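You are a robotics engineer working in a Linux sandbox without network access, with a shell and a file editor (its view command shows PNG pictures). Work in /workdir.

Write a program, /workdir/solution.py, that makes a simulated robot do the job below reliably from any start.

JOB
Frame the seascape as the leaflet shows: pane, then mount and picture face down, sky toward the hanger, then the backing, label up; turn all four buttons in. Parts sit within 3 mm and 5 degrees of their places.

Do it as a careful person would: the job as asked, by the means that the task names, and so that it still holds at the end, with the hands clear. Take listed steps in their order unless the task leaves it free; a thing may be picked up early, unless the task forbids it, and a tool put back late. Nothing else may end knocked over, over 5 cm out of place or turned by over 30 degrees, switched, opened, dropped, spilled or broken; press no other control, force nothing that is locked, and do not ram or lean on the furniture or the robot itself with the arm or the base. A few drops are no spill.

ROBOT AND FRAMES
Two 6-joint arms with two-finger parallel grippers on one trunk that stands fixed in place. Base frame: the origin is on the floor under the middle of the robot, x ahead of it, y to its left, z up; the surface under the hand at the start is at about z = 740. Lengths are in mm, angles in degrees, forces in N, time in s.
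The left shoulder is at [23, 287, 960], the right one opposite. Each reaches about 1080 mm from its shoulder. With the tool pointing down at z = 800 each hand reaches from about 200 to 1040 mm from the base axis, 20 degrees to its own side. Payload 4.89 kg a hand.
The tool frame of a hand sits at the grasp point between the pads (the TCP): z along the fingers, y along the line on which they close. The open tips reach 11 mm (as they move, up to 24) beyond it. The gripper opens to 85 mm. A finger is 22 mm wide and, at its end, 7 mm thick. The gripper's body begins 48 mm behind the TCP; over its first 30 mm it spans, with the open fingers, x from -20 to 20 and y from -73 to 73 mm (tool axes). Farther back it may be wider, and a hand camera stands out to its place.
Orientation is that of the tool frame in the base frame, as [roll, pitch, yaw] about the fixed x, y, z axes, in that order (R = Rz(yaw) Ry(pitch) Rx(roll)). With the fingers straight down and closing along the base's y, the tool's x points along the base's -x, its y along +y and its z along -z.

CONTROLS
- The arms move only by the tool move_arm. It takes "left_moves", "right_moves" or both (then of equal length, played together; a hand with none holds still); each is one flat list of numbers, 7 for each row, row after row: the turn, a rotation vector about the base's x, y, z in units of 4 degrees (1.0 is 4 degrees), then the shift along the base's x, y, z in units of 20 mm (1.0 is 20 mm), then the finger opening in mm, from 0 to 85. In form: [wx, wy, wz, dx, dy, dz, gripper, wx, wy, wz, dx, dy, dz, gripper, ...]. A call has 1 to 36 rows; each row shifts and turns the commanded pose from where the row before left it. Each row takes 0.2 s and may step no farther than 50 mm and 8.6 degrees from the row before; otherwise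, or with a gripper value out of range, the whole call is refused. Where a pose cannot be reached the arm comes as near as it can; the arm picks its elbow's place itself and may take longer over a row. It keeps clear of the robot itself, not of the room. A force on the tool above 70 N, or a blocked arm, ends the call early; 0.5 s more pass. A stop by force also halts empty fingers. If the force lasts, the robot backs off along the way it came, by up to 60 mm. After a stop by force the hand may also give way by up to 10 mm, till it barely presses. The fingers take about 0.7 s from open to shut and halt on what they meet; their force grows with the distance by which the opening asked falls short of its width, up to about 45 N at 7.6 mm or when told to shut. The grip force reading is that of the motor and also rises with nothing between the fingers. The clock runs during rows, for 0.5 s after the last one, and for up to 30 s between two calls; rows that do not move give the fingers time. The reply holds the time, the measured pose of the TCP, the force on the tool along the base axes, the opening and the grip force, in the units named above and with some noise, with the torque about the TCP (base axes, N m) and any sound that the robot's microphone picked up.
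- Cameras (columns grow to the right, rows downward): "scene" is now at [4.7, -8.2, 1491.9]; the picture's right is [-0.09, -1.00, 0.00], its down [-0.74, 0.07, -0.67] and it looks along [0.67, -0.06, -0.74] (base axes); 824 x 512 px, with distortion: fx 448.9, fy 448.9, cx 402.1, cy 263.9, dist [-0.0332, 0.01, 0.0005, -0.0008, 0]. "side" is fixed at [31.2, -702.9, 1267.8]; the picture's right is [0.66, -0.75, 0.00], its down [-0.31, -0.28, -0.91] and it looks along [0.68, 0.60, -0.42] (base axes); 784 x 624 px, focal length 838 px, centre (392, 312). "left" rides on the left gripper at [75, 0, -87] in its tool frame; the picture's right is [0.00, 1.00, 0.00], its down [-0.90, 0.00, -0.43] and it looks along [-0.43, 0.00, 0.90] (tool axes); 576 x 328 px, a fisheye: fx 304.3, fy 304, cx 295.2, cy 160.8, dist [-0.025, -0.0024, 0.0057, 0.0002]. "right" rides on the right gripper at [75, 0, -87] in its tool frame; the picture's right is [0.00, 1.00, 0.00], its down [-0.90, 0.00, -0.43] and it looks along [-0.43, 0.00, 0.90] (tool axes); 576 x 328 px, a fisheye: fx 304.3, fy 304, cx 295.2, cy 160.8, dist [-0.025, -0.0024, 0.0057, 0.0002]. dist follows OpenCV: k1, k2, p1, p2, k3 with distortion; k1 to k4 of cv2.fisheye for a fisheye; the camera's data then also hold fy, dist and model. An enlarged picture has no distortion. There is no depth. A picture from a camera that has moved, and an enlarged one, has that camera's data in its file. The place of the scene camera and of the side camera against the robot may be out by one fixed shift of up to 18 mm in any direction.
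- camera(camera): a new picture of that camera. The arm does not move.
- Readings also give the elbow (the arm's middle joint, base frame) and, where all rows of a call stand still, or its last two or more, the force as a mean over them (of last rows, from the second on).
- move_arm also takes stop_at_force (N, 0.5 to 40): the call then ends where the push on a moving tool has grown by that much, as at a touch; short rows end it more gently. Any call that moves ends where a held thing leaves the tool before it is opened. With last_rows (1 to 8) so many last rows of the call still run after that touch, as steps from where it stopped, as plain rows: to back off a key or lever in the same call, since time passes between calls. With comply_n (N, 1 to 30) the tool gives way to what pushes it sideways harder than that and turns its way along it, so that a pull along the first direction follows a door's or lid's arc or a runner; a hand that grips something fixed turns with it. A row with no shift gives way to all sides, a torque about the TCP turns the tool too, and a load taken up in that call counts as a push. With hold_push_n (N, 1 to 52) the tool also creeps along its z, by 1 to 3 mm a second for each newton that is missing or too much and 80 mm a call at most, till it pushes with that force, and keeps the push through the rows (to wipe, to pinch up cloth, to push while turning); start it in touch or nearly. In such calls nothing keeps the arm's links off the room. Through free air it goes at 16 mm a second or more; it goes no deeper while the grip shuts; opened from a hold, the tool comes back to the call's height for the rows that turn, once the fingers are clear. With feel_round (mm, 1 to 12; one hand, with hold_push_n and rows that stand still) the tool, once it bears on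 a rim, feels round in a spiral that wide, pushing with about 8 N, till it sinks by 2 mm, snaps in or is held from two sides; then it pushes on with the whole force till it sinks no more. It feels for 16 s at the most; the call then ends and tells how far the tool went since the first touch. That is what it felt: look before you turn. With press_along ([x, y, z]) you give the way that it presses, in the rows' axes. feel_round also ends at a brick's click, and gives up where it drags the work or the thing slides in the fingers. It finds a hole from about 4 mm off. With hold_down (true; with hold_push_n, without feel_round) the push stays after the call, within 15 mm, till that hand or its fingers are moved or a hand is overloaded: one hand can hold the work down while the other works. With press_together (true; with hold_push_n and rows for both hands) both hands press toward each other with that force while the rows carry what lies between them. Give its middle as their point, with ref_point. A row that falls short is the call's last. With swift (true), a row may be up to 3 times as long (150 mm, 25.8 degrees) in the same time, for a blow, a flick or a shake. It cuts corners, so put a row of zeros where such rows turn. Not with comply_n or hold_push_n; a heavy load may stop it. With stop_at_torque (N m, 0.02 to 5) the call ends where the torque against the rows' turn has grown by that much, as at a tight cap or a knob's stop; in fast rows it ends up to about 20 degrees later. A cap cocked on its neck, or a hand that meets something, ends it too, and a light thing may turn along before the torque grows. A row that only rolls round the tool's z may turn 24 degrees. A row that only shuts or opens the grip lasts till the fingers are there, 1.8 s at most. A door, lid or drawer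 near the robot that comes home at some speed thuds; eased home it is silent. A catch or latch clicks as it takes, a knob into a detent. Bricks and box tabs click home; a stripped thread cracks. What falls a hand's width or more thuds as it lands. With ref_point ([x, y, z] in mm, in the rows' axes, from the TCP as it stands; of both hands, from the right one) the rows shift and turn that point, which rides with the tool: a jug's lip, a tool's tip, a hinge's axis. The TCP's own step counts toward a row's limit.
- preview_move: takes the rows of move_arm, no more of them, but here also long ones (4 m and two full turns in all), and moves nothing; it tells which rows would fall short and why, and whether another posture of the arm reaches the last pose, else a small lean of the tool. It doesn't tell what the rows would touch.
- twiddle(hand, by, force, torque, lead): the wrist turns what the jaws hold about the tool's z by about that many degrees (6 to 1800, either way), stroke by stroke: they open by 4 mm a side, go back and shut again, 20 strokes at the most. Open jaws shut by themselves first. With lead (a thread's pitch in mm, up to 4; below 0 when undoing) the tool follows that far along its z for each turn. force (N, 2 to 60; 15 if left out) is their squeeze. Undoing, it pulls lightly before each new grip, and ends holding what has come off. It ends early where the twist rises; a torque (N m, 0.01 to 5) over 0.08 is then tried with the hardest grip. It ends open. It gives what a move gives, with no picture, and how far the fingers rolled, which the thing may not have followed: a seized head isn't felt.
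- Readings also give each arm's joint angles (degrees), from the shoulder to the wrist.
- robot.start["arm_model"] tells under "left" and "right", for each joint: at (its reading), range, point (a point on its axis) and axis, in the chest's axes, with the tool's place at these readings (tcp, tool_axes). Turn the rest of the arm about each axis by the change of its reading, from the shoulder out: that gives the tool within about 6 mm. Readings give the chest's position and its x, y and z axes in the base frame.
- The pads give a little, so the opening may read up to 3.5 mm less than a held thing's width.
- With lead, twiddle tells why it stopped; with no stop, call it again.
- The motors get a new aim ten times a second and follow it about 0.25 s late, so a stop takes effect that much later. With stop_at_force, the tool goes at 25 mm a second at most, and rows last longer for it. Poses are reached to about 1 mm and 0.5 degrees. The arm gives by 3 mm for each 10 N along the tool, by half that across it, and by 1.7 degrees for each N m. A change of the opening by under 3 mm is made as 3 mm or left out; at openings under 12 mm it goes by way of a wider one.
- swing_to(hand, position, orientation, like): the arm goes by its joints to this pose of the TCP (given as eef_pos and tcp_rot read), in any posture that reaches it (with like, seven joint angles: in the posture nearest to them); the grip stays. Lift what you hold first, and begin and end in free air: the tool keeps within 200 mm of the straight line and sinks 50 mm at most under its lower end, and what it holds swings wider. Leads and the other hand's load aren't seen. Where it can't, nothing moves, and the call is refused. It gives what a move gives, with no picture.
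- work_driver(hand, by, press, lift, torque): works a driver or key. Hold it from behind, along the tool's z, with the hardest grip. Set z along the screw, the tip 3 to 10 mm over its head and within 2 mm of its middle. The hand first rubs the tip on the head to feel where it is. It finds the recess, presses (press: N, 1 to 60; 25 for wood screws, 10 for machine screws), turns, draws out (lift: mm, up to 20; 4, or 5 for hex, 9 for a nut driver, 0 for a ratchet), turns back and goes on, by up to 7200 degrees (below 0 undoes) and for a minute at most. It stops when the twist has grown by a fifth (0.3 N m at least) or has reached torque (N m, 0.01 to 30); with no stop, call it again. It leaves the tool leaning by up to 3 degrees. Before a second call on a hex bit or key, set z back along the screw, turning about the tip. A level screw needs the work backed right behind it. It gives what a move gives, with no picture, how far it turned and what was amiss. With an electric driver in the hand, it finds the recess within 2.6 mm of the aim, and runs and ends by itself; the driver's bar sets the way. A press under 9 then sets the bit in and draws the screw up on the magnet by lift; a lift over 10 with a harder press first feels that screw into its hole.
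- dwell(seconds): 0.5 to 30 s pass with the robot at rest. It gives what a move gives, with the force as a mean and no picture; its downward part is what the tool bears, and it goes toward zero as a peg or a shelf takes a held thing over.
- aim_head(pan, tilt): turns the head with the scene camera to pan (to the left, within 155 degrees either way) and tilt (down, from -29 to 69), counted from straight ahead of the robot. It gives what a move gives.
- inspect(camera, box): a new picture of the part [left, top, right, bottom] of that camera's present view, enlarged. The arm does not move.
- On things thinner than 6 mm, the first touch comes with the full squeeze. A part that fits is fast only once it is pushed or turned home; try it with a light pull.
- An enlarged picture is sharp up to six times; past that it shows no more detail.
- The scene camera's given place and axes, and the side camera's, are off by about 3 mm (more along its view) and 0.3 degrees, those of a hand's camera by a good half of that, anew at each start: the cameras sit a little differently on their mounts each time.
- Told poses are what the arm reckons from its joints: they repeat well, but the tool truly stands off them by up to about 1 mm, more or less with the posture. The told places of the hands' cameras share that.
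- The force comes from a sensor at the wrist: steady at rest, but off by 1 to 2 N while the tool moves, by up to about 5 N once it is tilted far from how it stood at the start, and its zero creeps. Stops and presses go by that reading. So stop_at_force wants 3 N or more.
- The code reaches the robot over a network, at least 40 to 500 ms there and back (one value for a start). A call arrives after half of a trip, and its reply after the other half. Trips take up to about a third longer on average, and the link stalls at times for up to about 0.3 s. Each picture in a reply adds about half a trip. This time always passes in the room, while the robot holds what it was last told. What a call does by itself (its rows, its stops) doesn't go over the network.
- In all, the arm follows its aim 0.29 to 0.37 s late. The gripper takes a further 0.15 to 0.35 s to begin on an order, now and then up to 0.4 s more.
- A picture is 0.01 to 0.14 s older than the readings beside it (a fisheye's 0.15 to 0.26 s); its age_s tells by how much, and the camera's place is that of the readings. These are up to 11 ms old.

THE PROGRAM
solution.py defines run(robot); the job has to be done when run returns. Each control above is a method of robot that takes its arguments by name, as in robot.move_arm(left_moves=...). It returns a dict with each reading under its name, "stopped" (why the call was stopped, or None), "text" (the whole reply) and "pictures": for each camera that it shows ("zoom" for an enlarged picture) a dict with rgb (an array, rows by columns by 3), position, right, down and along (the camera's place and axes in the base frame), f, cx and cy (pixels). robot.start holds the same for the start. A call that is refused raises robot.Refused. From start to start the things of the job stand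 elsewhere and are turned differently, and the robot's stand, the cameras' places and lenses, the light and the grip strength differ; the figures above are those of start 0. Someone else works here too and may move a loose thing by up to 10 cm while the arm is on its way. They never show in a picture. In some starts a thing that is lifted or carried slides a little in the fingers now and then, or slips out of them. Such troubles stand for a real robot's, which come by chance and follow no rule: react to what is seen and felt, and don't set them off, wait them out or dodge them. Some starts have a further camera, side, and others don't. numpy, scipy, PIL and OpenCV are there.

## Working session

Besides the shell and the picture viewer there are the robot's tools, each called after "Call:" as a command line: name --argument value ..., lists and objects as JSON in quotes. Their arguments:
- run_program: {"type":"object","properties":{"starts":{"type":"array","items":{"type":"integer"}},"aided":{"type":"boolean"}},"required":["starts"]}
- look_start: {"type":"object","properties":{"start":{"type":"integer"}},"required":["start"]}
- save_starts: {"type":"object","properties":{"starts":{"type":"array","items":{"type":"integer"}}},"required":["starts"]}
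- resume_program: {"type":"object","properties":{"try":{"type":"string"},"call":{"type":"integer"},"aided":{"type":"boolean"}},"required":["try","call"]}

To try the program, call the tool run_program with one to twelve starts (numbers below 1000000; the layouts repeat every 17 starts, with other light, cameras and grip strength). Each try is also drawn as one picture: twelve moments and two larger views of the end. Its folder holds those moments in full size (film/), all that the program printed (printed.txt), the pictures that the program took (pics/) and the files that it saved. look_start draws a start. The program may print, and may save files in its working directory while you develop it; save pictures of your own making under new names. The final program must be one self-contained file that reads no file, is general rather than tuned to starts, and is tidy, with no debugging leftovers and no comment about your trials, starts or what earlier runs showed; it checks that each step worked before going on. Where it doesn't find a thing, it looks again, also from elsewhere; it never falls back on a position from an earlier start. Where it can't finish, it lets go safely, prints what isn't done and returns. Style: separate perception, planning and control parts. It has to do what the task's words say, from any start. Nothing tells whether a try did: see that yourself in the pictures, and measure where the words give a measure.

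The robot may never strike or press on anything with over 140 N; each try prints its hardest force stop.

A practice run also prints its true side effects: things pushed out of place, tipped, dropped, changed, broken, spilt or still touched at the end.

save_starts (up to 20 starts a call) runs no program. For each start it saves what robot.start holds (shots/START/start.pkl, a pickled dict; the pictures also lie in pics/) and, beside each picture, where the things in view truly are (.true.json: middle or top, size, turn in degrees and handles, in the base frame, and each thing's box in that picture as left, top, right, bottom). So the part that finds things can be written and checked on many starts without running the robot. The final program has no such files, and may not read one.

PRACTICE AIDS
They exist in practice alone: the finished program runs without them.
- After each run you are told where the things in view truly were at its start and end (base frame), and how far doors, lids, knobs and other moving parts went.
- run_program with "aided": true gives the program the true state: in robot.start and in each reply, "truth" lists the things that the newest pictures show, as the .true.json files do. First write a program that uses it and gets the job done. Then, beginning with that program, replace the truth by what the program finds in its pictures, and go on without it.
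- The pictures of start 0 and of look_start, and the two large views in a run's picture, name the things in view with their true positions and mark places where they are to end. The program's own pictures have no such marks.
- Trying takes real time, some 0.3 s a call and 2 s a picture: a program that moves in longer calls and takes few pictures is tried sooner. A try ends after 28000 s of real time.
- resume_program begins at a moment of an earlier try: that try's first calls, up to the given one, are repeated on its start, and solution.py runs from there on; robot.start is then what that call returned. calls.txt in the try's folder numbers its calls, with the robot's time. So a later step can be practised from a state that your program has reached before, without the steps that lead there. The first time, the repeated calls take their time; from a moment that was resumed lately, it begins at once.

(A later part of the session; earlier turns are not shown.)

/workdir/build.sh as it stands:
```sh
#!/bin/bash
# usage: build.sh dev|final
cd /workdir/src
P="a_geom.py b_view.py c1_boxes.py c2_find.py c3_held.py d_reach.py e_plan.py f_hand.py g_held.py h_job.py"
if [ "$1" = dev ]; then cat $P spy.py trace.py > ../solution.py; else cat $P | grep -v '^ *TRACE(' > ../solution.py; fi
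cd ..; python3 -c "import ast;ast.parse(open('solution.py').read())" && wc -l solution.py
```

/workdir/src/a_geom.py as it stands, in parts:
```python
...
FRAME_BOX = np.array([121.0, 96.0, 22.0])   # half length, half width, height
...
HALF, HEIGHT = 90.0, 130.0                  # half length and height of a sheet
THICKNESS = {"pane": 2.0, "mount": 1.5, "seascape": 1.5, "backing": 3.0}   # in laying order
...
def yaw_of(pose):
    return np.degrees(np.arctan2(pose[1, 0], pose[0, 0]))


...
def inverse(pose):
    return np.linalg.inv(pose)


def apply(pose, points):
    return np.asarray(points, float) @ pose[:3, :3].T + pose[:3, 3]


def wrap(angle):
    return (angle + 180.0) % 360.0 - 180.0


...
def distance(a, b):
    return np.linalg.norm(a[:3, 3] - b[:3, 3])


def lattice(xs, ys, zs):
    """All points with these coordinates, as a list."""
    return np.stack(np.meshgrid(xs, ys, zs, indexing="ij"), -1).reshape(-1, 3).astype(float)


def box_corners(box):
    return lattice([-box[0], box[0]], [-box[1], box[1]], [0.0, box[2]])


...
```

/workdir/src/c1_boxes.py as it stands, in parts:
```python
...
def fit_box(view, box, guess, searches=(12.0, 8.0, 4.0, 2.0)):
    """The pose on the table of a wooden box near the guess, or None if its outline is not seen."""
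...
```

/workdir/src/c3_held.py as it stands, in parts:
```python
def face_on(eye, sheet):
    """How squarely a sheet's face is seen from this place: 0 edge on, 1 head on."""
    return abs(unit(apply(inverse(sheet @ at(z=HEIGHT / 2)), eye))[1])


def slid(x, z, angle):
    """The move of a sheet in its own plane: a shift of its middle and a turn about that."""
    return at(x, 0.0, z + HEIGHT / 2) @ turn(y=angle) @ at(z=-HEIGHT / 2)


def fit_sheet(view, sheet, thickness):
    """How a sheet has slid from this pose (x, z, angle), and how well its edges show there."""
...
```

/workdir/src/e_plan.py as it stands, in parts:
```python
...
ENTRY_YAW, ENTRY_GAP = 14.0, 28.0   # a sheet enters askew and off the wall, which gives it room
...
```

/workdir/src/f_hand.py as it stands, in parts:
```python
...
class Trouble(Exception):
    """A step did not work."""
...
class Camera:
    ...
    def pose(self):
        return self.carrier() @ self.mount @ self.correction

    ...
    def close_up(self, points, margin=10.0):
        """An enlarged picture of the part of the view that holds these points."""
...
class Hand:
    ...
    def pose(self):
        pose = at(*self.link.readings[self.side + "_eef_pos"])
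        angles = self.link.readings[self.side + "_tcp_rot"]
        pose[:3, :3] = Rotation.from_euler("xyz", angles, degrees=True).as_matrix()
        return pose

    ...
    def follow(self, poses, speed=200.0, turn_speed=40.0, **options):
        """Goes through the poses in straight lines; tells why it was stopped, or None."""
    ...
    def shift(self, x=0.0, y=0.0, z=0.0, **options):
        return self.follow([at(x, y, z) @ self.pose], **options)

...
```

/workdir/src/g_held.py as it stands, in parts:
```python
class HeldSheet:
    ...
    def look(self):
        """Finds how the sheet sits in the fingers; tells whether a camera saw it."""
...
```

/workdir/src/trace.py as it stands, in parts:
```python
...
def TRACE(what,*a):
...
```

```bash
cd /workdir && cat src/e_plan.py src/f_hand.py
```

```text
TRAVEL_Z = TABLE + 195.0        # at this height of the TCP the fingers pass over standing sheets
GRIP_DEPTH = {"pane": 40.0, "mount": 28.0, "seascape": 40.0, "backing": 40.0}   # TCP under top edge
CARRY_HEIGHT = FIN_TOP + 6.0    # of a carried sheet's foot
LEAN = 10.0                     # of a sheet as it is stood in the rabbet
ENTRY_YAW, ENTRY_GAP = 14.0, 28.0   # a sheet enters askew and off the wall, which gives it room
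FOOT = lattice(span(HALF, 30.0), [0.0], [0.0])


class Room:
    """How far each place on the table is from high things and from the holders."""

    def __init__(self, obstacles, holders, standing):
        self.parts = obstacles, list(holders), list(standing)
        cells = plan_points(0.0)
        high, low = obstacles.copy(), np.zeros_like(obstacles)
        for holder in standing:
            high |= within(apply(inverse(holder), cells), HALF + 4.0, 7.0)
        for holder in holders:
            low |= within(apply(inverse(holder), cells), *HOLDER_BOX[:2])
        self.high, self.low = (CELL * ndimage.distance_transform_edt(~mask) for mask in (high, low))

    def with_standing(self, holder):
        obstacles, holders, standing = self.parts
        return Room(obstacles, holders, standing + [holder])

    def clearances(self, points):
        """The distances of these points from high things and from the holders."""
        cells = [(points[..., 0] - PLAN_X[0]) / CELL, (points[..., 1] - PLAN_Y[0]) / CELL]
        return [ndimage.map_coordinates(m, cells, order=1, mode="nearest") for m in (self.high, self.low)]


def carried(places):
    """Poses of an upright sheet at carrying height, from rows of x, y and yaw."""
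    poses = np.tile(at(z=TABLE + CARRY_HEIGHT), places.shape[:-1] + (1, 1))
    cos, sin = np.cos(np.radians(places[..., 2])), np.sin(np.radians(places[..., 2]))
    poses[..., :2, 3] = places[..., :2]
    poses[..., 0, 0], poses[..., 0, 1], poses[..., 1, 0], poses[..., 1, 1] = cos, -sin, sin, cos
    return poses


def swept(places):
    """How far the ends of a sheet travel from each place to the next."""
    steps = np.diff(places, axis=-2)
    return np.hypot(steps[..., 0], steps[..., 1]) + HALF * np.radians(np.abs(steps[..., 2]))


def plan_route(room, reach, grip, start, goals):
    """Places 10 mm apart that lead a sheet from the start to the easiest of the goals."""
    def costs(routes):
        shares = np.linspace(0.0, 1.0, 9)[1:, None, None, None]
        poses = carried(routes[:, :-1] + shares * np.diff(routes, axis=1))
        feet = np.einsum("...ij,pj->...pi", poses[..., :3, :3], FOOT) + poses[..., None, :3, 3]
        high, low = room.clearances(feet)
        wanted = np.where(FOOT[:, 0] == 0.0, 60.0, 28.0)   # the gripper is in the middle
        trouble = (0.02 * np.sum(np.maximum(wanted - high, 0.0) ** 2, -1) + 0.2 * np.sum(low < 15.0, -1)
                   + 0.1 * np.maximum(12.0 - reach.spare(poses @ grip), 0.0))
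        return np.sum(swept(routes) * (1.0 + trouble.mean(0)), 1)

    random, routes, first = np.random.default_rng(0), [], planar(start)
    for goal in goals:
        last = planar(goal)
        last[2] = first[2] + wrap(last[2] - first[2])
        route = np.linspace(first, last, 4)
        for spread in np.geomspace(70.0, 4.0, 14):
            tries = np.tile(route, (250, 1, 1))
            tries[1:, 1:-1] += spread * random.normal(size=(249, 2, 3)) * [1.0, 1.0, 0.6]
            route = tries[costs(tries).argmin()]
        routes.append(route)
    route = routes[costs(np.array(routes)).argmin()]
    lengths = np.concatenate([[0.0], np.cumsum(swept(route))])
    marks = np.linspace(0.0, lengths[-1], 2 + int(lengths[-1] / 10.0))[1:]
    return carried(np.column_stack([np.interp(marks, lengths, route[:, k]) for k in range(3)]))


def next_stage(room, route):
    """The part of a route to go before looking again; it is shorter over a holder."""
    over_holder = any(room.clearances(apply(pose, FOOT))[1].min() < 8.0 for pose in route[:5])
    return route[:3 if over_holder else 6]


def in_rabbet(frame, kind, off_wall, height, yaw=0.0, lean=LEAN):
    """The pose of a sheet with its foot this far from the wall and this high over its floor."""
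    foot = at(0.0, off_wall - RABBET[1], floor_of(kind) + height)
    return frame @ foot @ turn(z=yaw) @ turn(x=-lean) @ at(y=THICKNESS[kind] / 2)


def lowering_arc(sheet, tool):
    """Poses of the open hand that let a standing sheet down on one finger, like a ladder."""
    foot = at(*sheet[:3, 3]) @ turn(z=yaw_of(sheet))
    along, across = tool[:3, 2], sheet[:3, 1]
    poses = []
    for angle in np.arange(LEAN + 22.0, 80.1, 2.0):
        edge = apply(foot @ turn(x=-angle), [0.0, 0.0, HEIGHT])
        overlap = np.interp(angle, [LEAN + 20.0, 80.0], [13.0, 7.0])
        poses.append(at(*(edge - 42.5 * across - (tip_reach(85.0) - overlap) * along - tool[:3, 3])) @ tool)
    return poses


def fin_grip(frame, pivot, angle):
    return button_pose(frame, pivot, angle) @ at(FIN_RADIUS, 0.0, PLATE_TOP + 2.0 + tip_reach(0.0)) @ DOWN


def spare_at_frame(reaches, frame):
    """The least that the arms have to spare for laying the sheets and turning the buttons."""
    sheet = in_rabbet(frame, "pane", 0.0, 0.0)
    tool = sheet @ at(z=HEIGHT - 10.0) @ DOWN
    laying = [tool, lowering_arc(sheet, tool)[-1], frame @ at(z=CARRY_HEIGHT + HEIGHT) @ DOWN]
    buttons = [max(r.spare([fin_grip(frame, pivot, a) for a in (0.0, 45.0, 90.0)]).min() for r in reaches)
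               for pivot in PIVOTS]
    return min(*buttons, *(r.spare(laying).min() for r in reaches))


def plan_frame_place(room, reaches, frame):
    """The nearest free place at which the arms can work on the frame, or else the best one."""
    def worth(place):
        return min(spare_at_frame(reaches, place), 21.0) - 0.1 * distance(place, frame)

    if spare_at_frame(reaches, frame) > 14.0:
        return frame
    rim = rim_of(*FRAME_BOX[:2], 0.0)
    places = [at(*shift) @ frame for shift in lattice(np.arange(-200.0, 0.0, 5.0), span(60.0, 10.0), [0.0])]
    return max([frame] + [p for p in places if np.min(room.clearances(apply(p, rim))) > 12.0], key=worth)


def rail_grips(frame):
    """Poses for gripping the middle of each rail that has no hanger."""
    middle = (FRAME_BOX[:2] + RABBET - 6.0) / 2
    return [frame @ place @ at(z=6.0 + tip_reach(36.0)) @ DOWN
            for place in (at(middle[0]) @ turn(z=90.0), at(-middle[0]) @ turn(z=90.0), at(y=-middle[1]))]


def looking_down(reach, target, heading):
    """A pose from which the hand's camera sees the thing at the target from above."""
    return reach.drawn_in(at(*target[:2, 3], TRAVEL_Z) @ turn(z=heading) @ at(-45.0) @ DOWN)


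def looking_across(reach, frame):
    """A pose on the arm's own side from which its camera sees what is held over the frame."""
    side = np.sign(reach.base[1])
    place = at(frame[0, 3] - 20.0, frame[1, 3] + side * 290.0, TABLE + 300.0)
    return reach.drawn_in(place @ turn(z=-90.0 * side) @ turn(y=-32.0) @ DOWN)


def lookouts(reach):
    """Poses from which the hand's camera sees its side of the table."""
    side = np.sign(reach.base[1])
    return [at(x, side * y, TABLE + 300.0) @ turn(z=side * heading) @ DOWN
            for x, y, heading in ((450.0, 280.0, 0.0), (620.0, 520.0, -60.0), (600.0, 200.0, 0.0))]


# ======================================================================================
# Control
# ======================================================================================

class Trouble(Exception):
    """A step did not work."""


class Link:
    """The robot's calls, keeping the newest readings."""

    def __init__(self, robot):
        self.robot = robot
        self.readings = dict(robot.start)

    def call(self, control, **arguments):
        try:
            reply = getattr(self.robot, control)(**arguments)
        except self.robot.Refused as refusal:
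            raise Trouble(f"{control} was refused: {refusal}") from refusal
        self.readings.update(reply)
        return reply


class Camera:
    """Takes pictures with one camera, corrected for its mounting error once that is known."""

    def __init__(self, link, name, carrier=lambda: np.eye(4)):
        self.link, self.name, self.carrier = link, name, carrier
        self.correction = np.eye(4)
        self.whole()

    @property
    def pose(self):
        return self.carrier() @ self.mount @ self.correction

    @property
    def eye(self):
        return self.pose[:3, 3]

    def whole(self):
        picture = self.link.call("camera", camera=self.name)["pictures"][self.name]
        self.lens = View(picture, self.correction)
        self.mount = inverse(self.carrier()) @ self.lens.told
        return self.lens

    def close_up(self, points, margin=10.0):
        """An enlarged picture of the part of the view that holds these points."""
        pixels = self.lens.project(points, self.pose)
        low = np.maximum(pixels.min(0) - margin, 0.0)
        high = np.minimum(pixels.max(0) + margin, self.lens.size)
        if not np.all(high - low > 20.0):
            return self.whole()
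        reply = self.link.call("inspect", camera=self.name, box=[int(v) for v in (*low, *high)])
        return View(reply["pictures"]["zoom"], self.correction)


class Hand:
    """Moves one arm."""

    def __init__(self, link, side):
        self.link, self.side = link, side
        self.opening = 85.0
        self.reach = Reach(link.readings["arm_model"][side], link.readings["chest position"])
        self.camera = Camera(link, side, lambda: self.pose)

    @property
    def pose(self):
        pose = at(*self.link.readings[self.side + "_eef_pos"])
        angles = self.link.readings[self.side + "_tcp_rot"]
        pose[:3, :3] = Rotation.from_euler("xyz", angles, degrees=True).as_matrix()
        return pose

    @property
    def gap(self):
        return self.link.readings[self.side + "_finger_gap"]

    def _play(self, rows, **options):
        """Plays the rows; tells why they were stopped, or None."""
        for first in range(0, len(rows), 36):
            moves = [float(v) for row in rows[first:first + 36] for v in (*row, self.opening)]
            stopped = self.link.call("move_arm", **{self.side + "_moves": moves}, **options)["stopped"]
            if stopped:
                return stopped
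        return None

    def follow(self, poses, speed=200.0, turn_speed=40.0, **options):
        """Goes through the poses in straight lines; tells why it was stopped, or None."""
        rows, last = [], self.pose
        for pose in poses:
            spin = Rotation.from_matrix(pose[:3, :3] @ last[:3, :3].T).as_rotvec(degrees=True)
            shift = pose[:3, 3] - last[:3, 3]
            seconds = max(np.linalg.norm(shift) / speed, np.linalg.norm(spin) / turn_speed)
            count = max(1, int(np.ceil(seconds / 0.2)))
            rows += [np.concatenate([spin / 4.0, shift / 20.0]) / count] * count
            last = pose
        return self._play(rows, **options)

    def go(self, poses, **options):
        """Like follow, where nothing is meant to be in the way."""
        stopped = self.follow(poses, **options)
        if stopped or distance(self.pose, poses[-1]) > 6.0:
            raise Trouble(f"the {self.side} hand did not arrive: {stopped or 'out of reach'}")

    def shift(self, x=0.0, y=0.0, z=0.0, **options):
        return self.follow([at(x, y, z) @ self.pose], **options)

    def touch_down(self, depth):
        """Lowers the hand gently by this much at most; tells whether it met something."""
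        return self.shift(z=-depth, speed=9.0, stop_at_force=4.0) is not None

    def press(self, force):
        self._play([np.zeros(6)] * 3, hold_push_n=force)

    def grip(self, opening):
        self.opening = opening
        self._play([np.zeros(6)])

    def travel(self, goal, opening=None):
        """Takes the empty hand to the goal, passing over the things on the table."""
        def raised(pose):
            return self.reach.drawn_in(at(z=max(0.0, TRAVEL_Z - pose[2, 3])) @ pose, 5.0)

        if self.pose[2, 3] < TRAVEL_Z - 5.0:
            self.go([raised(self.pose)], speed=150.0)
        self.opening = self.opening if opening is None else opening
        self.go(self.reach.sweep(self.pose, raised(goal)) + [goal])

    def park(self):
        """Takes the hand to its own side, out of the scene camera's way."""
        goal = at(380.0, np.sign(self.reach.base[1]) * 620.0, 1020.0) @ DOWN
        if distance(self.pose, goal) > 20.0:
            self.travel(goal, 85.0)
```

```bash
cd /workdir && cat src/g_held.py src/h_job.py src/spy.py src/trace.py
```

```text
class HeldSheet:
    """A sheet in a hand. Its grip is the tool's pose in the sheet's axes, kept true by looking."""

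    def __init__(self, hand, cameras, kind, grip):
        self.hand, self.cameras, self.kind = hand, cameras, kind
        self.grip = self.meant = grip

    @property
    def pose(self):
        return self.hand.pose @ inverse(self.grip)

    @property
    def sag(self):
        return self.grip[2, 3] - self.meant[2, 3]

    def foot_heights(self):
        return apply(self.pose, FOOT)[:, 2] - TABLE

    def move(self, poses, speed=50.0):
        tools = [self.hand.reach.leaned(pose, self.grip) for pose in poses]
        self.hand.follow(tools, speed=speed, turn_speed=30.0)

    def look(self):
        """Finds how the sheet sits in the fingers; tells whether a camera saw it."""
        if self.hand.gap < 0.5:
            raise Trouble(f"the {self.kind} slipped out of the fingers")
        unmoved = self.hand.pose @ inverse(self.meant)
        for camera in sorted(self.cameras, key=lambda c: -face_on(c.eye, unmoved)):
            if face_on(camera.eye, unmoved) < 0.3:
                break
            view = camera.close_up(apply(unmoved, lattice([-105.0, 105.0], [0.0], [-60.0, HEIGHT + 5.0])), 2.0)
            slide, score = fit_sheet(view, unmoved, THICKNESS[self.kind])
            TRACE('look', camera.name, face_on(camera.eye, unmoved), slide, score, self)
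            if score > 0.5:
                x, z, angle = np.where(np.abs(slide) > [2.0, 1.5, 0.9], slide, 0.0)
                self.grip = inverse(slid(x, z, angle)) @ self.meant
                return True
        return False

    def can_stand(self, room, frame):
        """Whether the foot rests on something low, or has bare table under it."""
        foot = apply(self.pose, FOOT)
        over_frame = within(apply(inverse(frame), foot), *(FRAME_BOX[:2] + 10.0)).any()
        resting = self.foot_heights().max() < HOLDER_BOX[2] + 5.0
        return resting or (not over_frame and np.min(room.clearances(foot)) > 8.0)

    def regrip(self):
        """Stands the sheet on what is under it and takes it at full depth again."""
        if not self.hand.touch_down(self.foot_heights().min() + 6.0):
            return
        standing = on_table(*planar(self.pose)) @ at(z=max(self.foot_heights().min(), 0.0) + 2.0)
        self.hand.grip(THICKNESS[self.kind] + 10.0)
        self.grip = self.meant
        self.move([standing], speed=30.0)
        self.hand.grip(0.0)

    def secure(self, place, room, frame):
        """Looks at the sheet after a move, and brings it back up to its place if it has slid."""
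        for regrips_left in (2, 1, 0, 0, 0):
            self.look()
            if regrips_left and self.sag > 10.0 and self.can_stand(room, frame):
                self.regrip()
            elif self.foot_heights().min() > CARRY_HEIGHT - 4.5:
                return
            self.move([place], speed=30.0)

    def carry(self, route, room, frame):
        """Follows the route in short stages, so that a sheet that has slid is not dragged far."""
        while len(route):
            stage = next_stage(room, route)
            self.move(stage)
            self.secure(stage[-1], room, frame)
            route = route[len(stage):]

    def stand_in(self, frame):
        """Lowers the sheet askew into the rabbet and squares it up against the wall, if it enters."""
        kind, floor = self.kind, floor_of(self.kind)
        yaw = ENTRY_YAW * np.sign(wrap(yaw_of(self.pose) - yaw_of(frame)))
        self.move([in_rabbet(frame, kind, ENTRY_GAP, CARRY_HEIGHT - floor, yaw)], speed=30.0)
        touched = self.hand.touch_down(CARRY_HEIGHT - floor + 4.0)
        TRACE('touch', touched, self.foot_heights() - floor, self)
        if not touched or np.abs(self.foot_heights() - floor).max() > 1.5:
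            self.look()
        if not touched or np.abs(self.foot_heights() - floor).max() > 2.6:
            self.move([carried(planar(self.pose))], speed=30.0)
            return False
        self.grip = at(z=self.foot_heights().mean() - floor) @ self.grip
        self.move([in_rabbet(frame, kind, 8.0 + share * (ENTRY_GAP - 8.0), 0.7, share * yaw)
                   for share in np.linspace(1.0, 0.0, 9)], speed=15.0)
        self.move([in_rabbet(frame, kind, -1.5, 0.5)], speed=10.0)
        return True

    def let_down(self):
        """Lets the leaning sheet sink on one finger till it lies flat."""
        hand, sheet = self.hand, self.pose
        tool = sheet @ at(z=HEIGHT - 10.0 - self.meant[2, 3]) @ self.meant
        hand.grip(16.0)
        hand.follow([tool], speed=25.0)
        hand.grip(85.0)
        hand.follow(lowering_arc(sheet, tool))
        hand.shift(*(10.0 * turn(z=yaw_of(sheet))[:3, 1]), speed=5.0)
        hand.shift(z=70.0, speed=100.0)

    def set_down(self):
        """Lays the sheet down gently where it is."""
        if self.hand.gap > 0.5:
            self.move([carried(planar(self.pose)) @ turn(x=-LEAN)], speed=30.0)
            self.hand.touch_down(CARRY_HEIGHT + 5.0)
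            self.let_down()


# ======================================================================================
# The job
# ======================================================================================

def persist(step, *arguments):
    """Does a step, beginning it anew twice at most if it does not work."""
    for tries_left in (2, 1, 0):
        try:
            return step(*arguments)
        except Trouble as trouble:
            if not tries_left:
                raise
            print(f"Trying again: {trouble}")


class Job:
    def __init__(self, robot):
        self.link = Link(robot)
        self.hands = [Hand(self.link, side) for side in ("left", "right")]
        self.scene = Camera(self.link, "scene")
        self.frame = None
        self.holders = {}
        self.waiting = list(THICKNESS)      # the sheets that are not yet in the frame
        self.buttons_in = False

    def run(self):
        persist(self.calibrate_cameras)
        for kind in list(self.waiting):
            hand = persist(self.lay, kind)
            self.check_seat(hand, kind)
            self.waiting.remove(kind)
        persist(self.turn_buttons)

    def undone(self):
        return [f"the {kind} is not laid in" for kind in self.waiting] + (
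            [] if self.buttons_in else ["the buttons are not all turned in"])

    def park(self):
        for hand in self.hands:
            hand.park()

    def other(self, hand):
        return self.hands[1 - self.hands.index(hand)]

    # ---- looking ----

    def views(self):
        """Pictures of the table: the head's first, and the hands' as long as more are wanted."""
        self.park()
        yield self.scene.whole()
        for hand in self.hands:
            for pose in lookouts(hand.reach):
                hand.travel(pose, 85.0)
                yield hand.camera.whole()
            hand.park()

    def search_frame(self):
        for view in self.views():
            self.frame = find_frame(view)
            if self.frame is not None:
                return view
        raise Trouble("the frame is nowhere to be seen")

    def survey(self, kind):
        """Finds the frame, this sheet and what else stands about; returns the room to move in."""
        overview = self.search_frame()
        empty = [self.holders[k] for k in self.holders if k not in self.waiting]
        for view in itertools.chain([overview], self.views()):
            found = find_sheets(view, self.waiting, self.frame, empty)
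            TRACE('survey', found)
            if kind in found and found[kind][1] > 0.86:
                self.holders.update({k: pose for k, (pose, _) in found.items()})
                standing = [k for k in self.holders if k in self.waiting]
                obstacles = find_obstacles(overview, self.frame, self.holders.values(),
                                           [self.holders[k] for k in standing])
                return Room(obstacles, self.holders.values(), [self.holders[k] for k in standing if k != kind])
        raise Trouble(f"the {kind} is not seen standing in a holder")

    def frame_in(self, camera, margin=25.0):
        """A close picture of the frame and its pose in it, None if it is not where it was."""
        view = camera.close_up(apply(self.frame, box_corners(FRAME_BOX + [margin, margin, 0.0])), 0.0)
        return view, fit_box(view, FRAME_BOX, self.frame)

    def look_at_frame(self, hand, heading=None):
        """Measures the frame from above with this hand's camera, and returns the picture."""
        for _ in range(3):
            heading = yaw_of(hand.pose @ DOWN) if heading is None else heading
            hand.travel(looking_down(hand.reach, self.frame, heading), 85.0)
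            view, frame = self.frame_in(hand.camera)
            TRACE('frame', hand.side, frame)
            if frame is not None:
                self.frame = frame
                return view
            self.search_frame()
        raise Trouble("the frame could not be measured")

    def calibrate_cameras(self):
        """Finds each camera's mounting error from its views of the frame."""
        self.search_frame()
        x, y, z = self.frame[:3, 3] - self.scene.eye
        self.link.call("aim_head", pan=float(np.degrees(np.arctan2(y, x))),
                       tilt=float(np.degrees(np.arctan2(-z, np.hypot(x, y)))))
        self.search_frame()
        corners, frames = apply(self.frame, box_corners(FRAME_BOX + [25.0, 25.0, 0.0])), []
        for hand in self.hands:
            views, ahead = [], hand.reach.azimuth(self.frame @ DOWN)
            for heading in ahead + np.sign(hand.reach.base[1]) * np.array([-90.0, 0.0, 90.0]):
                hand.travel(looking_down(hand.reach, self.frame, heading), 85.0)
                views.append(hand.camera.close_up(corners, 0.0))
            hand.park()
            guess = find_frame(views[1])
            result = None if guess is None else calibrate(views, guess)
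            if result is None:
                raise Trouble(f"the {hand.side} camera's views of the frame do not agree")
            hand.camera.correction = result[0]
            frames.append(result[1])
            TRACE('frame', hand.side, result[1])
        view, seen = self.frame_in(self.scene, 10.0)
        if seen is None or distance(*frames) > 6.0 or distance(seen, self.frame) > 4.0:
            raise Trouble("the frame moved while the cameras were being calibrated")
        self.frame = frames[0] @ on_table(*planar(inverse(frames[0]) @ frames[1]) / 2) @ at(z=-TABLE)
        correction = register(view, self.frame, seen)
        if correction is None:
            raise Trouble("the head's camera does not show the frame clearly")
        self.scene.correction = correction

    # ---- laying the sheets ----

    def draw_frame_near(self, room, place):
        """Slides the empty frame to this place by one of its rails."""
        def worth(choice):
            hand, rail = choice
            grip = rail_grips(self.frame)[rail]
            return min(hand.reach.spare(grip), room.clearances(grip[None, :3, 3])[0][0] - 60.0)

        hand, rail = max(itertools.product(self.hands, range(3)), key=worth)
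        shift = (place - self.frame)[:2, 3]
        self.look_at_frame(hand)
        grip = rail_grips(self.frame)[rail]
        grip = grip @ hand.reach.easier_way_round(grip)
        hand.travel(at(z=40.0) @ grip, 56.0)
        if hand.shift(z=-40.0, stop_at_force=5.0):
            raise Trouble("the fingers did not get astride the frame's rail")
        hand.grip(20.0)
        hand.shift(*shift, speed=40.0)
        hand.grip(56.0)

    def take(self, hand, kind):
        """Measures the holder from above and grips its sheet in the middle of the top edge."""
        grip = at(z=HEIGHT - GRIP_DEPTH[kind]) @ DOWN
        flip = hand.reach.easier_way_round(self.holders[kind] @ grip, self.frame @ grip)
        above = self.holders[kind] @ at(z=TRAVEL_Z - TABLE) @ DOWN @ flip @ at(15.0)
        hand.travel(hand.reach.drawn_in(above), 85.0)
        view = hand.camera.close_up(apply(self.holders[kind], box_corners(HOLDER_BOX)), 30.0)
        holder = fit_box(view, HOLDER_BOX, self.holders[kind], (14.0, 10.0, 5.0, 2.0))
        TRACE('holder', kind, holder)
        if holder is None:
            raise Trouble(f"the {kind}'s holder is not where it was seen")
        self.holders[kind] = holder
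        held = HeldSheet(hand, [self.scene, self.other(hand).camera], kind, grip @ flip)
        tool = held.hand.reach.leaned(holder @ at(z=HOLDER_BOX[2]), held.grip)
        hand.opening = 36.0
        hand.go([tool @ at(z=-GRIP_DEPTH[kind] - 32.0)])
        if hand.follow([tool], speed=25.0, stop_at_force=5.0):
            raise Trouble(f"the fingers did not get astride the {kind}")
        hand.grip(0.0)
        if not 0.5 < hand.gap < THICKNESS[kind] + 2.5:
            hand.grip(36.0)
            raise Trouble(f"the fingers did not close on the {kind}")
        return held

    def follow_frame(self, held):
        """Measures the frame again while a sheet is held over it."""
        for camera in (held.hand.camera, *held.cameras):
            _, frame = self.frame_in(camera)
            TRACE('frame', camera.name, frame)
            if frame is not None:
                return frame
        for camera in held.cameras:
            frame = find_frame(camera.whole())
            if frame is not None:
                return frame
        raise Trouble("the frame was lost from sight")

    def bring_to_frame(self, held, room):
        """Carries the sheet to the frame and stands it in the rabbet."""
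        place = carried(planar(held.pose))
        held.move([place], speed=30.0)
        held.secure(place, room, self.frame)
        for _ in range(6):
            goals = [in_rabbet(self.frame, held.kind, ENTRY_GAP, 0.0, yaw, 0.0) for yaw in (-ENTRY_YAW, ENTRY_YAW)]
            held.carry(plan_route(room, held.hand.reach, held.grip, held.pose, goals), room, self.frame)
            before, self.frame = self.frame, self.follow_frame(held)
            if np.abs(apply(self.frame, FOOT) - apply(before, FOOT)).max() < 8.0 and held.stand_in(self.frame):
                return
        raise Trouble(f"the {held.kind} does not enter the rabbet")

    def lay(self, kind):
        """Takes a sheet from its holder and lays it in the frame; returns the hand that did it."""
        reaches = [hand.reach for hand in self.hands]
        room = self.survey(kind)
        if len(self.waiting) == len(THICKNESS):
            crowded = room.with_standing(self.holders[kind])
            place = plan_frame_place(crowded, reaches, self.frame)
            if distance(place, self.frame) > 0.0:
                self.draw_frame_near(crowded, place)
                room = self.survey(kind)
        hand = max(self.hands, key=lambda h: h.reach.spare(self.holders[kind] @ at(z=HEIGHT) @ DOWN))
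        watcher = self.other(hand)
        watcher.travel(looking_across(watcher.reach, self.frame), 85.0)
        held = self.take(hand, kind)
        try:
            self.bring_to_frame(held, room)
        except Trouble:
            held.set_down()
            raise
        held.let_down()
        watcher.park()
        return hand

    def feel_height(self, hand, spot, top):
        """How far above the expected height the shut fingers meet something at this spot."""
        start = self.frame @ at(*spot, FRAME_BOX[2] + 7.0 + tip_reach(0.0)) @ DOWN
        start = start @ hand.reach.easier_way_round(start)
        above = at(z=20.0) @ start
        hand.opening = 0.0
        hand.go(hand.reach.sweep(hand.pose, above) + [start], speed=120.0)
        hand.touch_down(FRAME_BOX[2] + 7.0 - top + 5.0)
        height = hand.pose[2, 3] - tip_reach(0.0) - TABLE - top
        hand.go([above], speed=80.0)
        return height

    def check_seat(self, hand, kind):
        """Checks by sight and by touch that the sheet lies flat on the bottom of the rabbet."""
        view = self.look_at_frame(hand)
        top = floor_of(kind) + THICKNESS[kind]
        TRACE('laid', kind, view, self.frame)
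        corners = max(([(x, 51.0), (-x, -51.0)] for x in (-74.0, 74.0)),
                      key=lambda pair: min(hand.reach.spare(self.frame @ at(*s, 70.0) @ DOWN) for s in pair))
        heights = [self.feel_height(hand, spot, top) for spot in corners]
        TRACE('seat', kind, heights)
        if np.abs(heights).max() > 2.5:
            raise Trouble(f"the {kind} does not lie flat in the rabbet")

    # ---- the buttons ----

    def turn_button(self, hand, pivot, angle):
        """Turns one button to its stop by its fin, pressing on it so that the frame stays put."""
        start, end = (fin_grip(self.frame, pivot, a) for a in (angle, 90.0))
        start = start @ hand.reach.easier_way_round(start, end)
        hand.travel(at(z=25.0) @ start, 20.0)
        if hand.shift(z=-25.0, speed=25.0, stop_at_force=5.0):
            return
        hand.grip(0.0)
        if hand.gap > 1.5:
            hand.press(15.0)
            axis, pressed = self.frame @ at(*pivot), hand.pose
            turns = np.sign(pivot[0] * pivot[1]) * np.linspace(0.0, 91.0 - angle, 24)[1:]
            hand.follow([axis @ turn(z=t) @ inverse(axis) @ pressed for t in turns], hold_push_n=15.0)
            hand.shift(z=start[2, 3] - hand.pose[2, 3])
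        hand.grip(16.0)

    def turn_buttons(self):
        """Turns buttons in until a picture shows all four turned."""
        def spare(hand, pivot):
            return hand.reach.spare([fin_grip(self.frame, pivot, a) for a in (0.0, 45.0, 90.0)]).min()

        hand = max(self.hands, key=lambda h: min(spare(h, pivot) for pivot in PIVOTS))
        self.other(hand).park()
        for swing in itertools.islice(itertools.cycle((0.0, 0.0, 0.0, 0.0, 0.0, 50.0, -50.0)), 14):
            view = self.look_at_frame(hand, hand.reach.azimuth(self.frame @ DOWN) + swing)
            angles = {pivot: button_angle(view, self.frame, pivot) for pivot in PIVOTS}
            TRACE('buttons', angles)
            still_out = [p for p, angle in angles.items() if angle is not None and angle < 80.0]
            if still_out:
                pivot = max(still_out, key=lambda p: spare(hand, p))
                if spare(hand, pivot) < min(14.0, spare(self.other(hand), pivot)):
                    hand.park()
                    hand = self.other(hand)
                else:
                    self.turn_button(hand, pivot, angles[pivot] if angles[pivot] > 10.0 else 0.0)
            elif None not in angles.values():
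                self.buttons_in = True
                return
        raise Trouble("a button does not turn in")


def run(robot):
    job = Job(robot)
    try:
        job.run()
    except Trouble as trouble:
        print(f"Stopped: {trouble}.")
    for hand in job.hands:
        try:
            hand.park()
        except Trouble as trouble:
            print(f"Not parked: {trouble}.")
    undone = job.undone()
    print("Not done: " + "; ".join(undone) + "." if undone else "The seascape is framed.")
import json, pickle
class Spy:
    """development only: logs replies and pictures with the truth"""
    def __init__(s, r):
        s.r=r; s.start=r.start; s.Refused=r.Refused; s.f=open('log.jsonl','w'); s.tag=''; s.n=0; s.known={}; s.holders=[]; s.p=open('views.pkl','wb'); s.note(r.start,'start',{})
    def note(s,o,n,k):
        T=o.get('truth') or []
        for x in T:
            if x['name']!='slotted holder': s.known[x['name']]=x
        H=[x for x in T if x['name']=='slotted holder']
        s.holders=H+[x for x in s.holders if all(np.linalg.norm(np.subtract(x['centre'],y['centre']))>60 for y in H)]
        rd={a:v for a,v in o.items() if a not in('pictures','arm_model')}
        s.f.write(json.dumps(dict(n=s.n,call=n,tag=s.tag,args={a:v for a,v in k.items() if 'moves' not in a},r=rd))+'\n'); s.f.flush()
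        if n!='start':
            for c,p in o.get('pictures',{}).items():
                p=dict(p); p['rgb']=cv2.imencode('.png',p['rgb'])[1]
                pickle.dump(dict(n=s.n,tag=s.tag,cam=k.get('camera'),kind=c,pic=p,r=rd,known=dict(s.known),holders=list(s.holders)),s.p); s.p.flush()
        s.n+=1
    def __getattr__(s,n):
        def f(**k):
            o=getattr(s.r,n)(**k); s.note(o,n,k); return o
        return f
NAMES={'pane':'clear pane','mount':'window mount','seascape':'seascape','backing':'backing board'}
def true_frame(K):
    f=K['picture frame']; fy=f['yaw']; R=turn(z=fy)[:3,:3]
    c=np.array(f['centre'])+R@[0,10.6,9]
    L=[(0,-10.6)];W=[f['centre'][:2]]
    for n,l in(('far left',(-55,76)),('far right',(55,76)),('near left',(-55,-76)),('near right',(55,-76))):
        x=K.get(n+' turn button')
        if x and np.linalg.norm(c+R@[*l,0]-x['pivot'])<2.2: L.append(l);W.append(x['pivot'][:2])
    L=np.array(L)@[1,1j];W=np.array(W)@[1,1j]
    q=((W-W.mean())*np.conj(L-L.mean())).sum()+5000*np.exp(1j*np.radians(fy)); q/=abs(q)
    c=W.mean()-q*L.mean()
    return on_table(c.real,c.imag,np.degrees(np.angle(q))+180)
def true_holder(K,kind):
    s=K[NAMES[kind]]
    return on_table(*s['centre'][:2],s['yaw']+180)@at(y=0 if s['tilt']==90 else 1.7)
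_real_run=run
def _f(v,n=1): return '['+' '.join(f'%.{n}f'%x for x in np.ravel(v))+']'
def TRACE(what,*a):
    S=_SPY[0]; K=S.known; t=f'#{S.n-1} {what}'; S.tag=what
    try:
        if what=='look':
            cam,face,slide,score,h=a; u=h.hand.pose@inverse(h.meant); tr=apply(inverse(u),K[NAMES[h.kind]]['centre'])-[0,0,65] if K else np.zeros(3)
            o=f'{t} {h.kind} {cam} face {face:.2f} {_f(slide)} sc {score:.2f} true {_f(tr)} gap {h.hand.gap}'
        elif what=='touch': o=f'{t} {a[2].kind} {a[0]} {_f(a[1][[0,-1]])}'
        elif what=='survey': o=t+' '+' '.join(f'{k} {s:.2f}'+(_f(planar(inverse(true_holder(K,k))@p),0) if K else '') for k,(p,s) in a[0].items())
        elif what=='frame': o=f'{t} {a[0]} '+('None' if a[1] is None else _f(planar(inverse(true_frame(K))@a[1]) if K else planar(a[1])))
        elif what=='holder': o=f'{t} {a[0]} '+('None' if a[1] is None else _f(planar(inverse(true_holder(K,a[0]))@a[1]) if K else planar(a[1])))
        elif what=='laid':
            k,v,F=a; z=floor_of(k)+THICKNESS[k]; m=lambda p:_f([np.nanmedian(x) for x in v.tints(apply(F,p))],2)
            o=f'{t} {k} border {m(rim_of(78,54,z))} mid {m(lattice(span(20,5),span(12,4),[z]))} ring {m(rim_of(56,34,z))}'
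            if K: x=K[NAMES[k]]; o+=f" true {_f(apply(inverse(true_frame(K)),x['centre']))} tilt {x['tilt']}"
        elif what=='seat': o=f'{t} {a[0]} {_f(a[1])}'
        elif what=='buttons': o=f'{t} '+str([None if v is None else round(v) for v in a[0].values()])+str([K[n]['now'] for n in K if 'button' in n])
        else: o=f'{t} {a}'
    except Exception as e: o=f'{t} trace error {e!r}'
    with open('trace.txt','a') as f: f.write(o+'\n')
_SPY=[]
def run(robot):
    _SPY[:]=[Spy(robot)]
    _real_run(_SPY[0])
```

```bash
cd /workdir && cat runs/011_start0/trace.txt | tail -40; python3 - <<'E'
import json
for l in open('runs/011_start0/log.jsonl'):
    d=json.loads(l)
    if d['n']>=222 and d['n']<=240:
        r=d['r']
        print(d['n'],d['call'],d['args'],r.get('right_eef_pos'),r.get('right_tcp_rot'),r.get('right_force'),r.get('right_finger_gap'),r.get('stopped'))
        if 'hold_push_n' in d['args']: print('   ',r.get('text','')[:600].replace('\n',' | '))
E
```

```text
#122 survey seascape 1.00[1 -1 2] backing 1.00[-2 3 1]
#125 holder seascape [1.3 0.2 0.4]
#130 look seascape scene face 0.44 [-3.0 -0.5 0.0] sc 0.75 true [-2.0 0.6 0.2] gap 2.0
#132 look seascape scene face 0.46 [-3.0 0.0 0.0] sc 0.75 true [-1.7 -0.2 0.0] gap 2.0
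#134 look seascape scene face 0.48 [-3.0 0.0 0.0] sc 0.77 true [-2.0 0.5 -0.3] gap 2.0
#136 look seascape scene face 0.45 [-2.5 0.0 0.0] sc 0.76 true [-1.0 0.1 -0.4] gap 2.0
#138 look seascape scene face 0.43 [-3.5 -1.0 0.0] sc 0.75 true [-1.6 0.3 0.0] gap 2.0
#140 look seascape left face 0.48 [-5.5 0.5 0.0] sc 0.69 true [-2.1 0.1 0.7] gap 2.0
#142 look seascape left face 0.54 [-5.0 -0.0 -0.5] sc 0.73 true [-1.8 0.1 -0.2] gap 2.0
#144 look seascape left face 0.59 [-5.0 0.5 0.0] sc 0.75 true [-1.5 0.1 -0.1] gap 2.0
#146 look seascape left face 0.68 [-3.5 0.5 0.0] sc 0.80 true [-1.7 0.1 1.5] gap 2.0
#148 look seascape left face 0.77 [-3.5 1.5 0.0] sc 0.81 true [-2.0 0.0 -0.1] gap 2.0
#149 frame right [0.3 -0.2 0.3]
#151 touch seascape True [-0.4 0.2]
#163 frame right [0.6 -0.3 0.3]
#163 laid seascape border [0.25 0.04 0.62] mid [0.25 0.04 0.63] ring [0.25 0.04 0.63] true [1.1 0.1 17.0] tilt 0
#169 seat seascape [0.1 0.2]
#172 survey backing 1.00[-2 3 1]
#175 holder backing [-0.6 -0.7 0.2]
#180 look backing scene face 0.64 [1.5 -0.5 -0.5] sc 0.84 true [0.9 0.4 -0.0] gap 2.8
#182 look backing scene face 0.64 [1.5 -1.5 -0.2] sc 0.82 true [0.2 0.6 -0.1] gap 2.8
#184 look backing scene face 0.66 [1.0 -1.0 -0.5] sc 0.84 true [0.0 0.6 0.4] gap 2.8
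#186 look backing scene face 0.66 [1.0 -1.0 -0.8] sc 0.80 true [0.2 0.2 -0.7] gap 2.8
#188 look backing scene face 0.67 [1.0 -0.5 -0.5] sc 0.86 true [0.6 -0.1 -0.0] gap 2.8
#190 look backing scene face 0.67 [0.5 -0.5 -0.5] sc 0.86 true [0.3 0.5 0.1] gap 2.8
#192 look backing scene face 0.70 [0.0 -0.5 -0.5] sc 0.86 true [0.8 0.6 0.3] gap 2.8
#194 look backing right face 0.59 [3.0 -1.0 0.0] sc 0.86 true [0.7 0.5 -0.7] gap 2.8
#196 look backing right face 0.80 [2.5 -0.5 0.0] sc 0.85 true [0.6 -0.1 -0.4] gap 2.8
#198 look backing right face 0.84 [2.0 0.0 -0.2] sc 0.88 true [0.9 -0.6 -0.5] gap 2.8
#199 frame left [-1.0 1.2 0.3]
#201 touch backing True [1.1 -0.2]
#213 frame left [-1.1 1.2 0.3]
#213 laid backing border [0.51 -0.25 -0.19] mid [0.22 0.10 0.69] ring [0.51 -0.24 -0.16] true [0.1 -0.1 20.0] tilt 0
#219 seat backing [-0.1 0.0]
#223 frame right [0.6 -0.6 0.4]
#223 buttons [0, 0, 3, 2][0.0, 0.0, 0.0, 0.0]
#234 frame right [1.2 -0.8 0.2]
#234 buttons [88, 0, 3, 2][0.0, 0.0, 0.0, 90.0]
#245 frame right [1.1 -0.8 0.2]
#245 buttons [88, 87, 2, 2][0.0, 0.0, 90.0, 90.0]
222 move_arm {} [571.2, -70.6, 934.3] [-179.8, -0.1, -158.4] [-0.2, -0.3, 0.0] 85.2 None
223 inspect {'camera': 'right', 'box': [143, 0, 477, 290]} None None None None None
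224 move_arm {} [566.2, -123.5, 815.1] [179.7, 0.1, 172.7] [0.2, -0.3, -0.2] 19.6 None
225 move_arm {'stop_at_force': 5.0} [566.2, -123.6, 790.4] [179.7, 0.1, 172.7] [0.3, 0.0, 0.5] 19.6 None
226 move_arm {} [566.3, -123.6, 790.5] [179.7, 0.2, 172.7] [-0.3, -0.6, 2.8] 3.2 None
227 move_arm {'hold_push_n': 15.0} [566.3, -123.6, 790.5] [179.7, 0.2, 172.7] [-3.1, -1.8, 13.7] 3.2 None
    time: 504.8 | left_eef_pos: [380.7, 619.6, 1019.7] | left_tcp_rot: [-179.8, 0.0, 179.7] | left_force: [-0.6, 0.3, 0.4] | left_mean force: [-0.83, 0.21, 0.14] | left_moment: [-0.05, -0.09, -0.01] | left_finger_gap: 84.8 | left_finger_force: 0.1 | left_joint angles: [-52.7, -16.9, 0.0, 122.4, 105.3, 89.9, -53.0] | left_elbow: [-9.1, 317.0, 1366.8] | right_eef_pos: [566.3, -123.6, 790.5] | right_tcp_rot: [179.7, 0.2, 172.7] | right_force: [-3.1, -1.8, 13.7] | right_mean force: [-2.87, -1.65, 12.92] | right_moment: [-0.02, -0.08, 0.0] | right_finger_gap: 3.2 | right_finger_force: 40.4 | right_joint angles: [17.0, 30.0, 0.0, 109.0,
228 move_arm {'hold_push_n': 15.0} [550.6, -102.6, 790.6] [-179.9, -0.1, -97.0] [-4.9, -4.5, 15.2] 3.2 None
    time: 510.3 | left_eef_pos: [380.6, 619.5, 1019.7] | left_tcp_rot: [-179.8, 0.0, 179.7] | left_force: [-0.8, 0.4, 0.0] | left_moment: [-0.06, -0.12, 0.0] | left_finger_gap: 84.8 | left_finger_force: 0.1 | left_joint angles: [-52.7, -16.9, 0.0, 122.4, 105.3, 89.9, -53.0] | left_elbow: [-9.1, 317.0, 1366.8] | right_eef_pos: [550.6, -102.6, 790.6] | right_tcp_rot: [-179.9, -0.1, -97.0] | right_force: [-4.9, -4.5, 15.2] | right_moment: [0.05, 0.05, -0.31] | right_finger_gap: 3.2 | right_finger_force: 40.1 | right_joint angles: [19.7, 29.9, 0.0, 109.1, 139.1, 90.1, -63.3] | right_elbow: [257.1, -341.8, 1328.0] | right joints allow 
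229 move_arm {} [550.6, -102.6, 790.6] [-179.9, -0.1, -97.0] [-4.8, -4.4, 14.9] 3.2 None
230 move_arm {} [550.6, -102.7, 790.6] [-179.9, -0.1, -97.1] [0.4, -0.1, 0.0] 15.9 None
231 move_arm {} [550.3, -101.8, 928.8] [179.7, -0.1, -96.1] [-0.3, 0.1, -0.5] 15.9 None
232 move_arm {} [550.5, -102.1, 934.9] [179.7, -0.1, -96.1] [-0.1, 0.2, -0.6] 15.9 None
233 move_arm {} [571.9, -69.7, 934.6] [-179.9, -0.1, -158.1] [-0.3, -0.1, -0.2] 85.2 None
234 inspect {'camera': 'right', 'box': [143, 0, 478, 289]} None None None None None
235 move_arm {} [638.9, -132.5, 815.5] [-179.9, 0.1, 172.5] [-0.4, -0.4, -0.1] 20.0 None
236 move_arm {'stop_at_force': 5.0} [639.1, -132.4, 790.3] [-179.9, 0.1, 172.5] [-0.3, -0.2, 0.0] 20.0 None
237 move_arm {} [639.2, -132.5, 790.3] [-179.9, 0.1, 172.6] [0.1, -0.1, 0.6] 3.2 None
238 move_arm {'hold_push_n': 15.0} [639.1, -132.4, 790.2] [-179.9, 0.2, 172.6] [-4.4, -2.0, 14.8] 3.2 None
    time: 527.2 | left_eef_pos: [380.6, 619.6, 1019.7] | left_tcp_rot: [-179.8, 0.0, 179.7] | left_force: [-0.8, 0.4, 0.3] | left_mean force: [-0.74, 0.16, 0.22] | left_moment: [-0.06, -0.13, 0.01] | left_finger_gap: 84.8 | left_finger_force: 0.1 | left_joint angles: [-52.7, -16.9, 0.0, 122.4, 105.3, 89.9, -53.0] | left_elbow: [-9.1, 317.0, 1366.8] | right_eef_pos: [639.1, -132.4, 790.2] | right_tcp_rot: [-179.9, 0.2, 172.6] | right_force: [-4.4, -2.0, 14.8] | right_mean force: [-3.79, -1.73, 13.45] | right_moment: [-0.01, -0.19, 0.04] | right_finger_gap: 3.2 | right_finger_force: 40.2 | right_joint angles: [14.5, 36.0, 0.0, 97.9,
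239 move_arm {'hold_push_n': 15.0} [660.2, -116.5, 790.2] [-179.7, 0.4, 82.1] [-6.1, -1.2, 15.5] 3.2 None
    time: 532.7 | left_eef_pos: [380.6, 619.6, 1019.7] | left_tcp_rot: [-179.8, 0.0, 179.7] | left_force: [-1.0, 0.2, 0.1] | left_moment: [-0.02, -0.15, 0.01] | left_finger_gap: 84.8 | left_finger_force: 0.0 | left_joint angles: [-52.7, -16.9, 0.0, 122.4, 105.3, 89.9, -53.0] | left_elbow: [-9.1, 317.0, 1366.8] | right_eef_pos: [660.2, -116.5, 790.2] | right_tcp_rot: [-179.7, 0.4, 82.1] | right_force: [-6.1, -1.2, 15.5] | right_moment: [0.02, 0.06, 0.35] | right_finger_gap: 3.2 | right_finger_force: 40.8 | right_joint angles: [15.4, 38.8, 0.0, 92.4, 130.8, 90.2, 113.3] | right_elbow: [315.0, -341.9, 1291.2] | right joints allow a t
240 move_arm {} [660.3, -116.5, 790.2] [-179.7, 0.4, 82.1] [-5.9, -1.2, 15.5] 3.2 None
```

```bash
cd /workdir && python3 - <<'E'
import re
def sub(path, old, new, count=1):
    s=open(path).read(); assert old in s, (path, old); open(path,'w').write(s.replace(old,new,count))
sub('src/f_hand.py','''        stopped = self.follow(poses, **options)
        if stopped or distance''','''        stopped = self.follow(poses, **options)
        if not stopped and distance(self.pose, poses[-1]) > 2.5:   # rows count from the last aim
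            stopped = self.follow(poses[-1:], **options)
        if stopped or distance''')
sub('src/g_held.py','''    def look(self):
        """Finds how the sheet sits in the fingers; tells whether a camera saw it."""
        if self.hand.gap < 0.5:
            raise Trouble(f"the {self.kind} slipped out of the fingers")
        unmoved = self.hand.pose @ inverse(self.meant)
        for camera in sorted(self.cameras, key=lambda c: -face_on(c.eye, unmoved)):
            if face_on(camera.eye, unmoved) < 0.3:
                break
            view = camera.close_up(apply(unmoved, lattice([-105.0, 105.0], [0.0], [-60.0, HEIGHT + 5.0])), 2.0)
            slide, score = fit_sheet(view, unmoved, THICKNESS[self.kind])
            TRACE('look', camera.name, face_on(camera.eye, unmoved), slide, score, self)
            if score > 0.5:
                x, z, angle = np.where(np.abs(slide) > [2.0, 1.5, 0.9], slide, 0.0)
                self.grip = inverse(slid(x, z, angle)) @ self.meant
                return True
        return False
''','''    def look(self, frame=None):
        """Finds how the sheet sits in the fingers; more finely where the frame is in view too."""
        if self.hand.gap < 0.5:
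            raise Trouble(f"the {self.kind} slipped out of the fingers")
        unmoved = self.hand.pose @ inverse(self.meant)
        wanted = apply(unmoved, lattice([-105.0, 105.0], [0.0], [-60.0, HEIGHT + 5.0]))
        if frame is not None:
            wanted = np.vstack([wanted, apply(frame, box_corners(FRAME_BOX + 5.0))])
        for camera in sorted(self.cameras, key=lambda c: -face_on(c.eye, unmoved)):
            if face_on(camera.eye, unmoved) < 0.3:
                break
            view = camera.close_up(wanted, 2.0)
            seen = None if frame is None else fit_box(view, FRAME_BOX, frame, (6.0, 4.0, 2.0))
            sheet = unmoved if seen is None else seen @ inverse(frame) @ unmoved
            slide, score = fit_sheet(view, sheet, THICKNESS[self.kind])
            TRACE('look', camera.name + ('' if seen is None else '+'), face_on(camera.eye, unmoved), slide, score, self)
            if score > 0.5:
                noise = [6.0 if seen is None else 0.9, 1.5, 0.9]
                self.grip = inverse(slid(*np.where(np.abs(slide) > noise, slide, 0.0))) @ self.meant
                return
''')
sub('src/g_held.py','''        yaw = ENTRY_YAW * np.sign(wrap(yaw_of(self.pose) - yaw_of(frame)))
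''','''        yaw = ENTRY_YAW * np.sign(wrap(yaw_of(self.pose) - yaw_of(frame)))
        self.look(frame)
''')
sub('src/g_held.py','''> 1.5:
            self.look()''','''> 1.5:
            self.look(frame)''')
sub('src/h_job.py','''            hand.shift(z=start[2, 3] - hand.pose[2, 3])
''','''            hand.shift(z=5.0)
''')
E
./build.sh dev
```

```text
1327 solution.py
```

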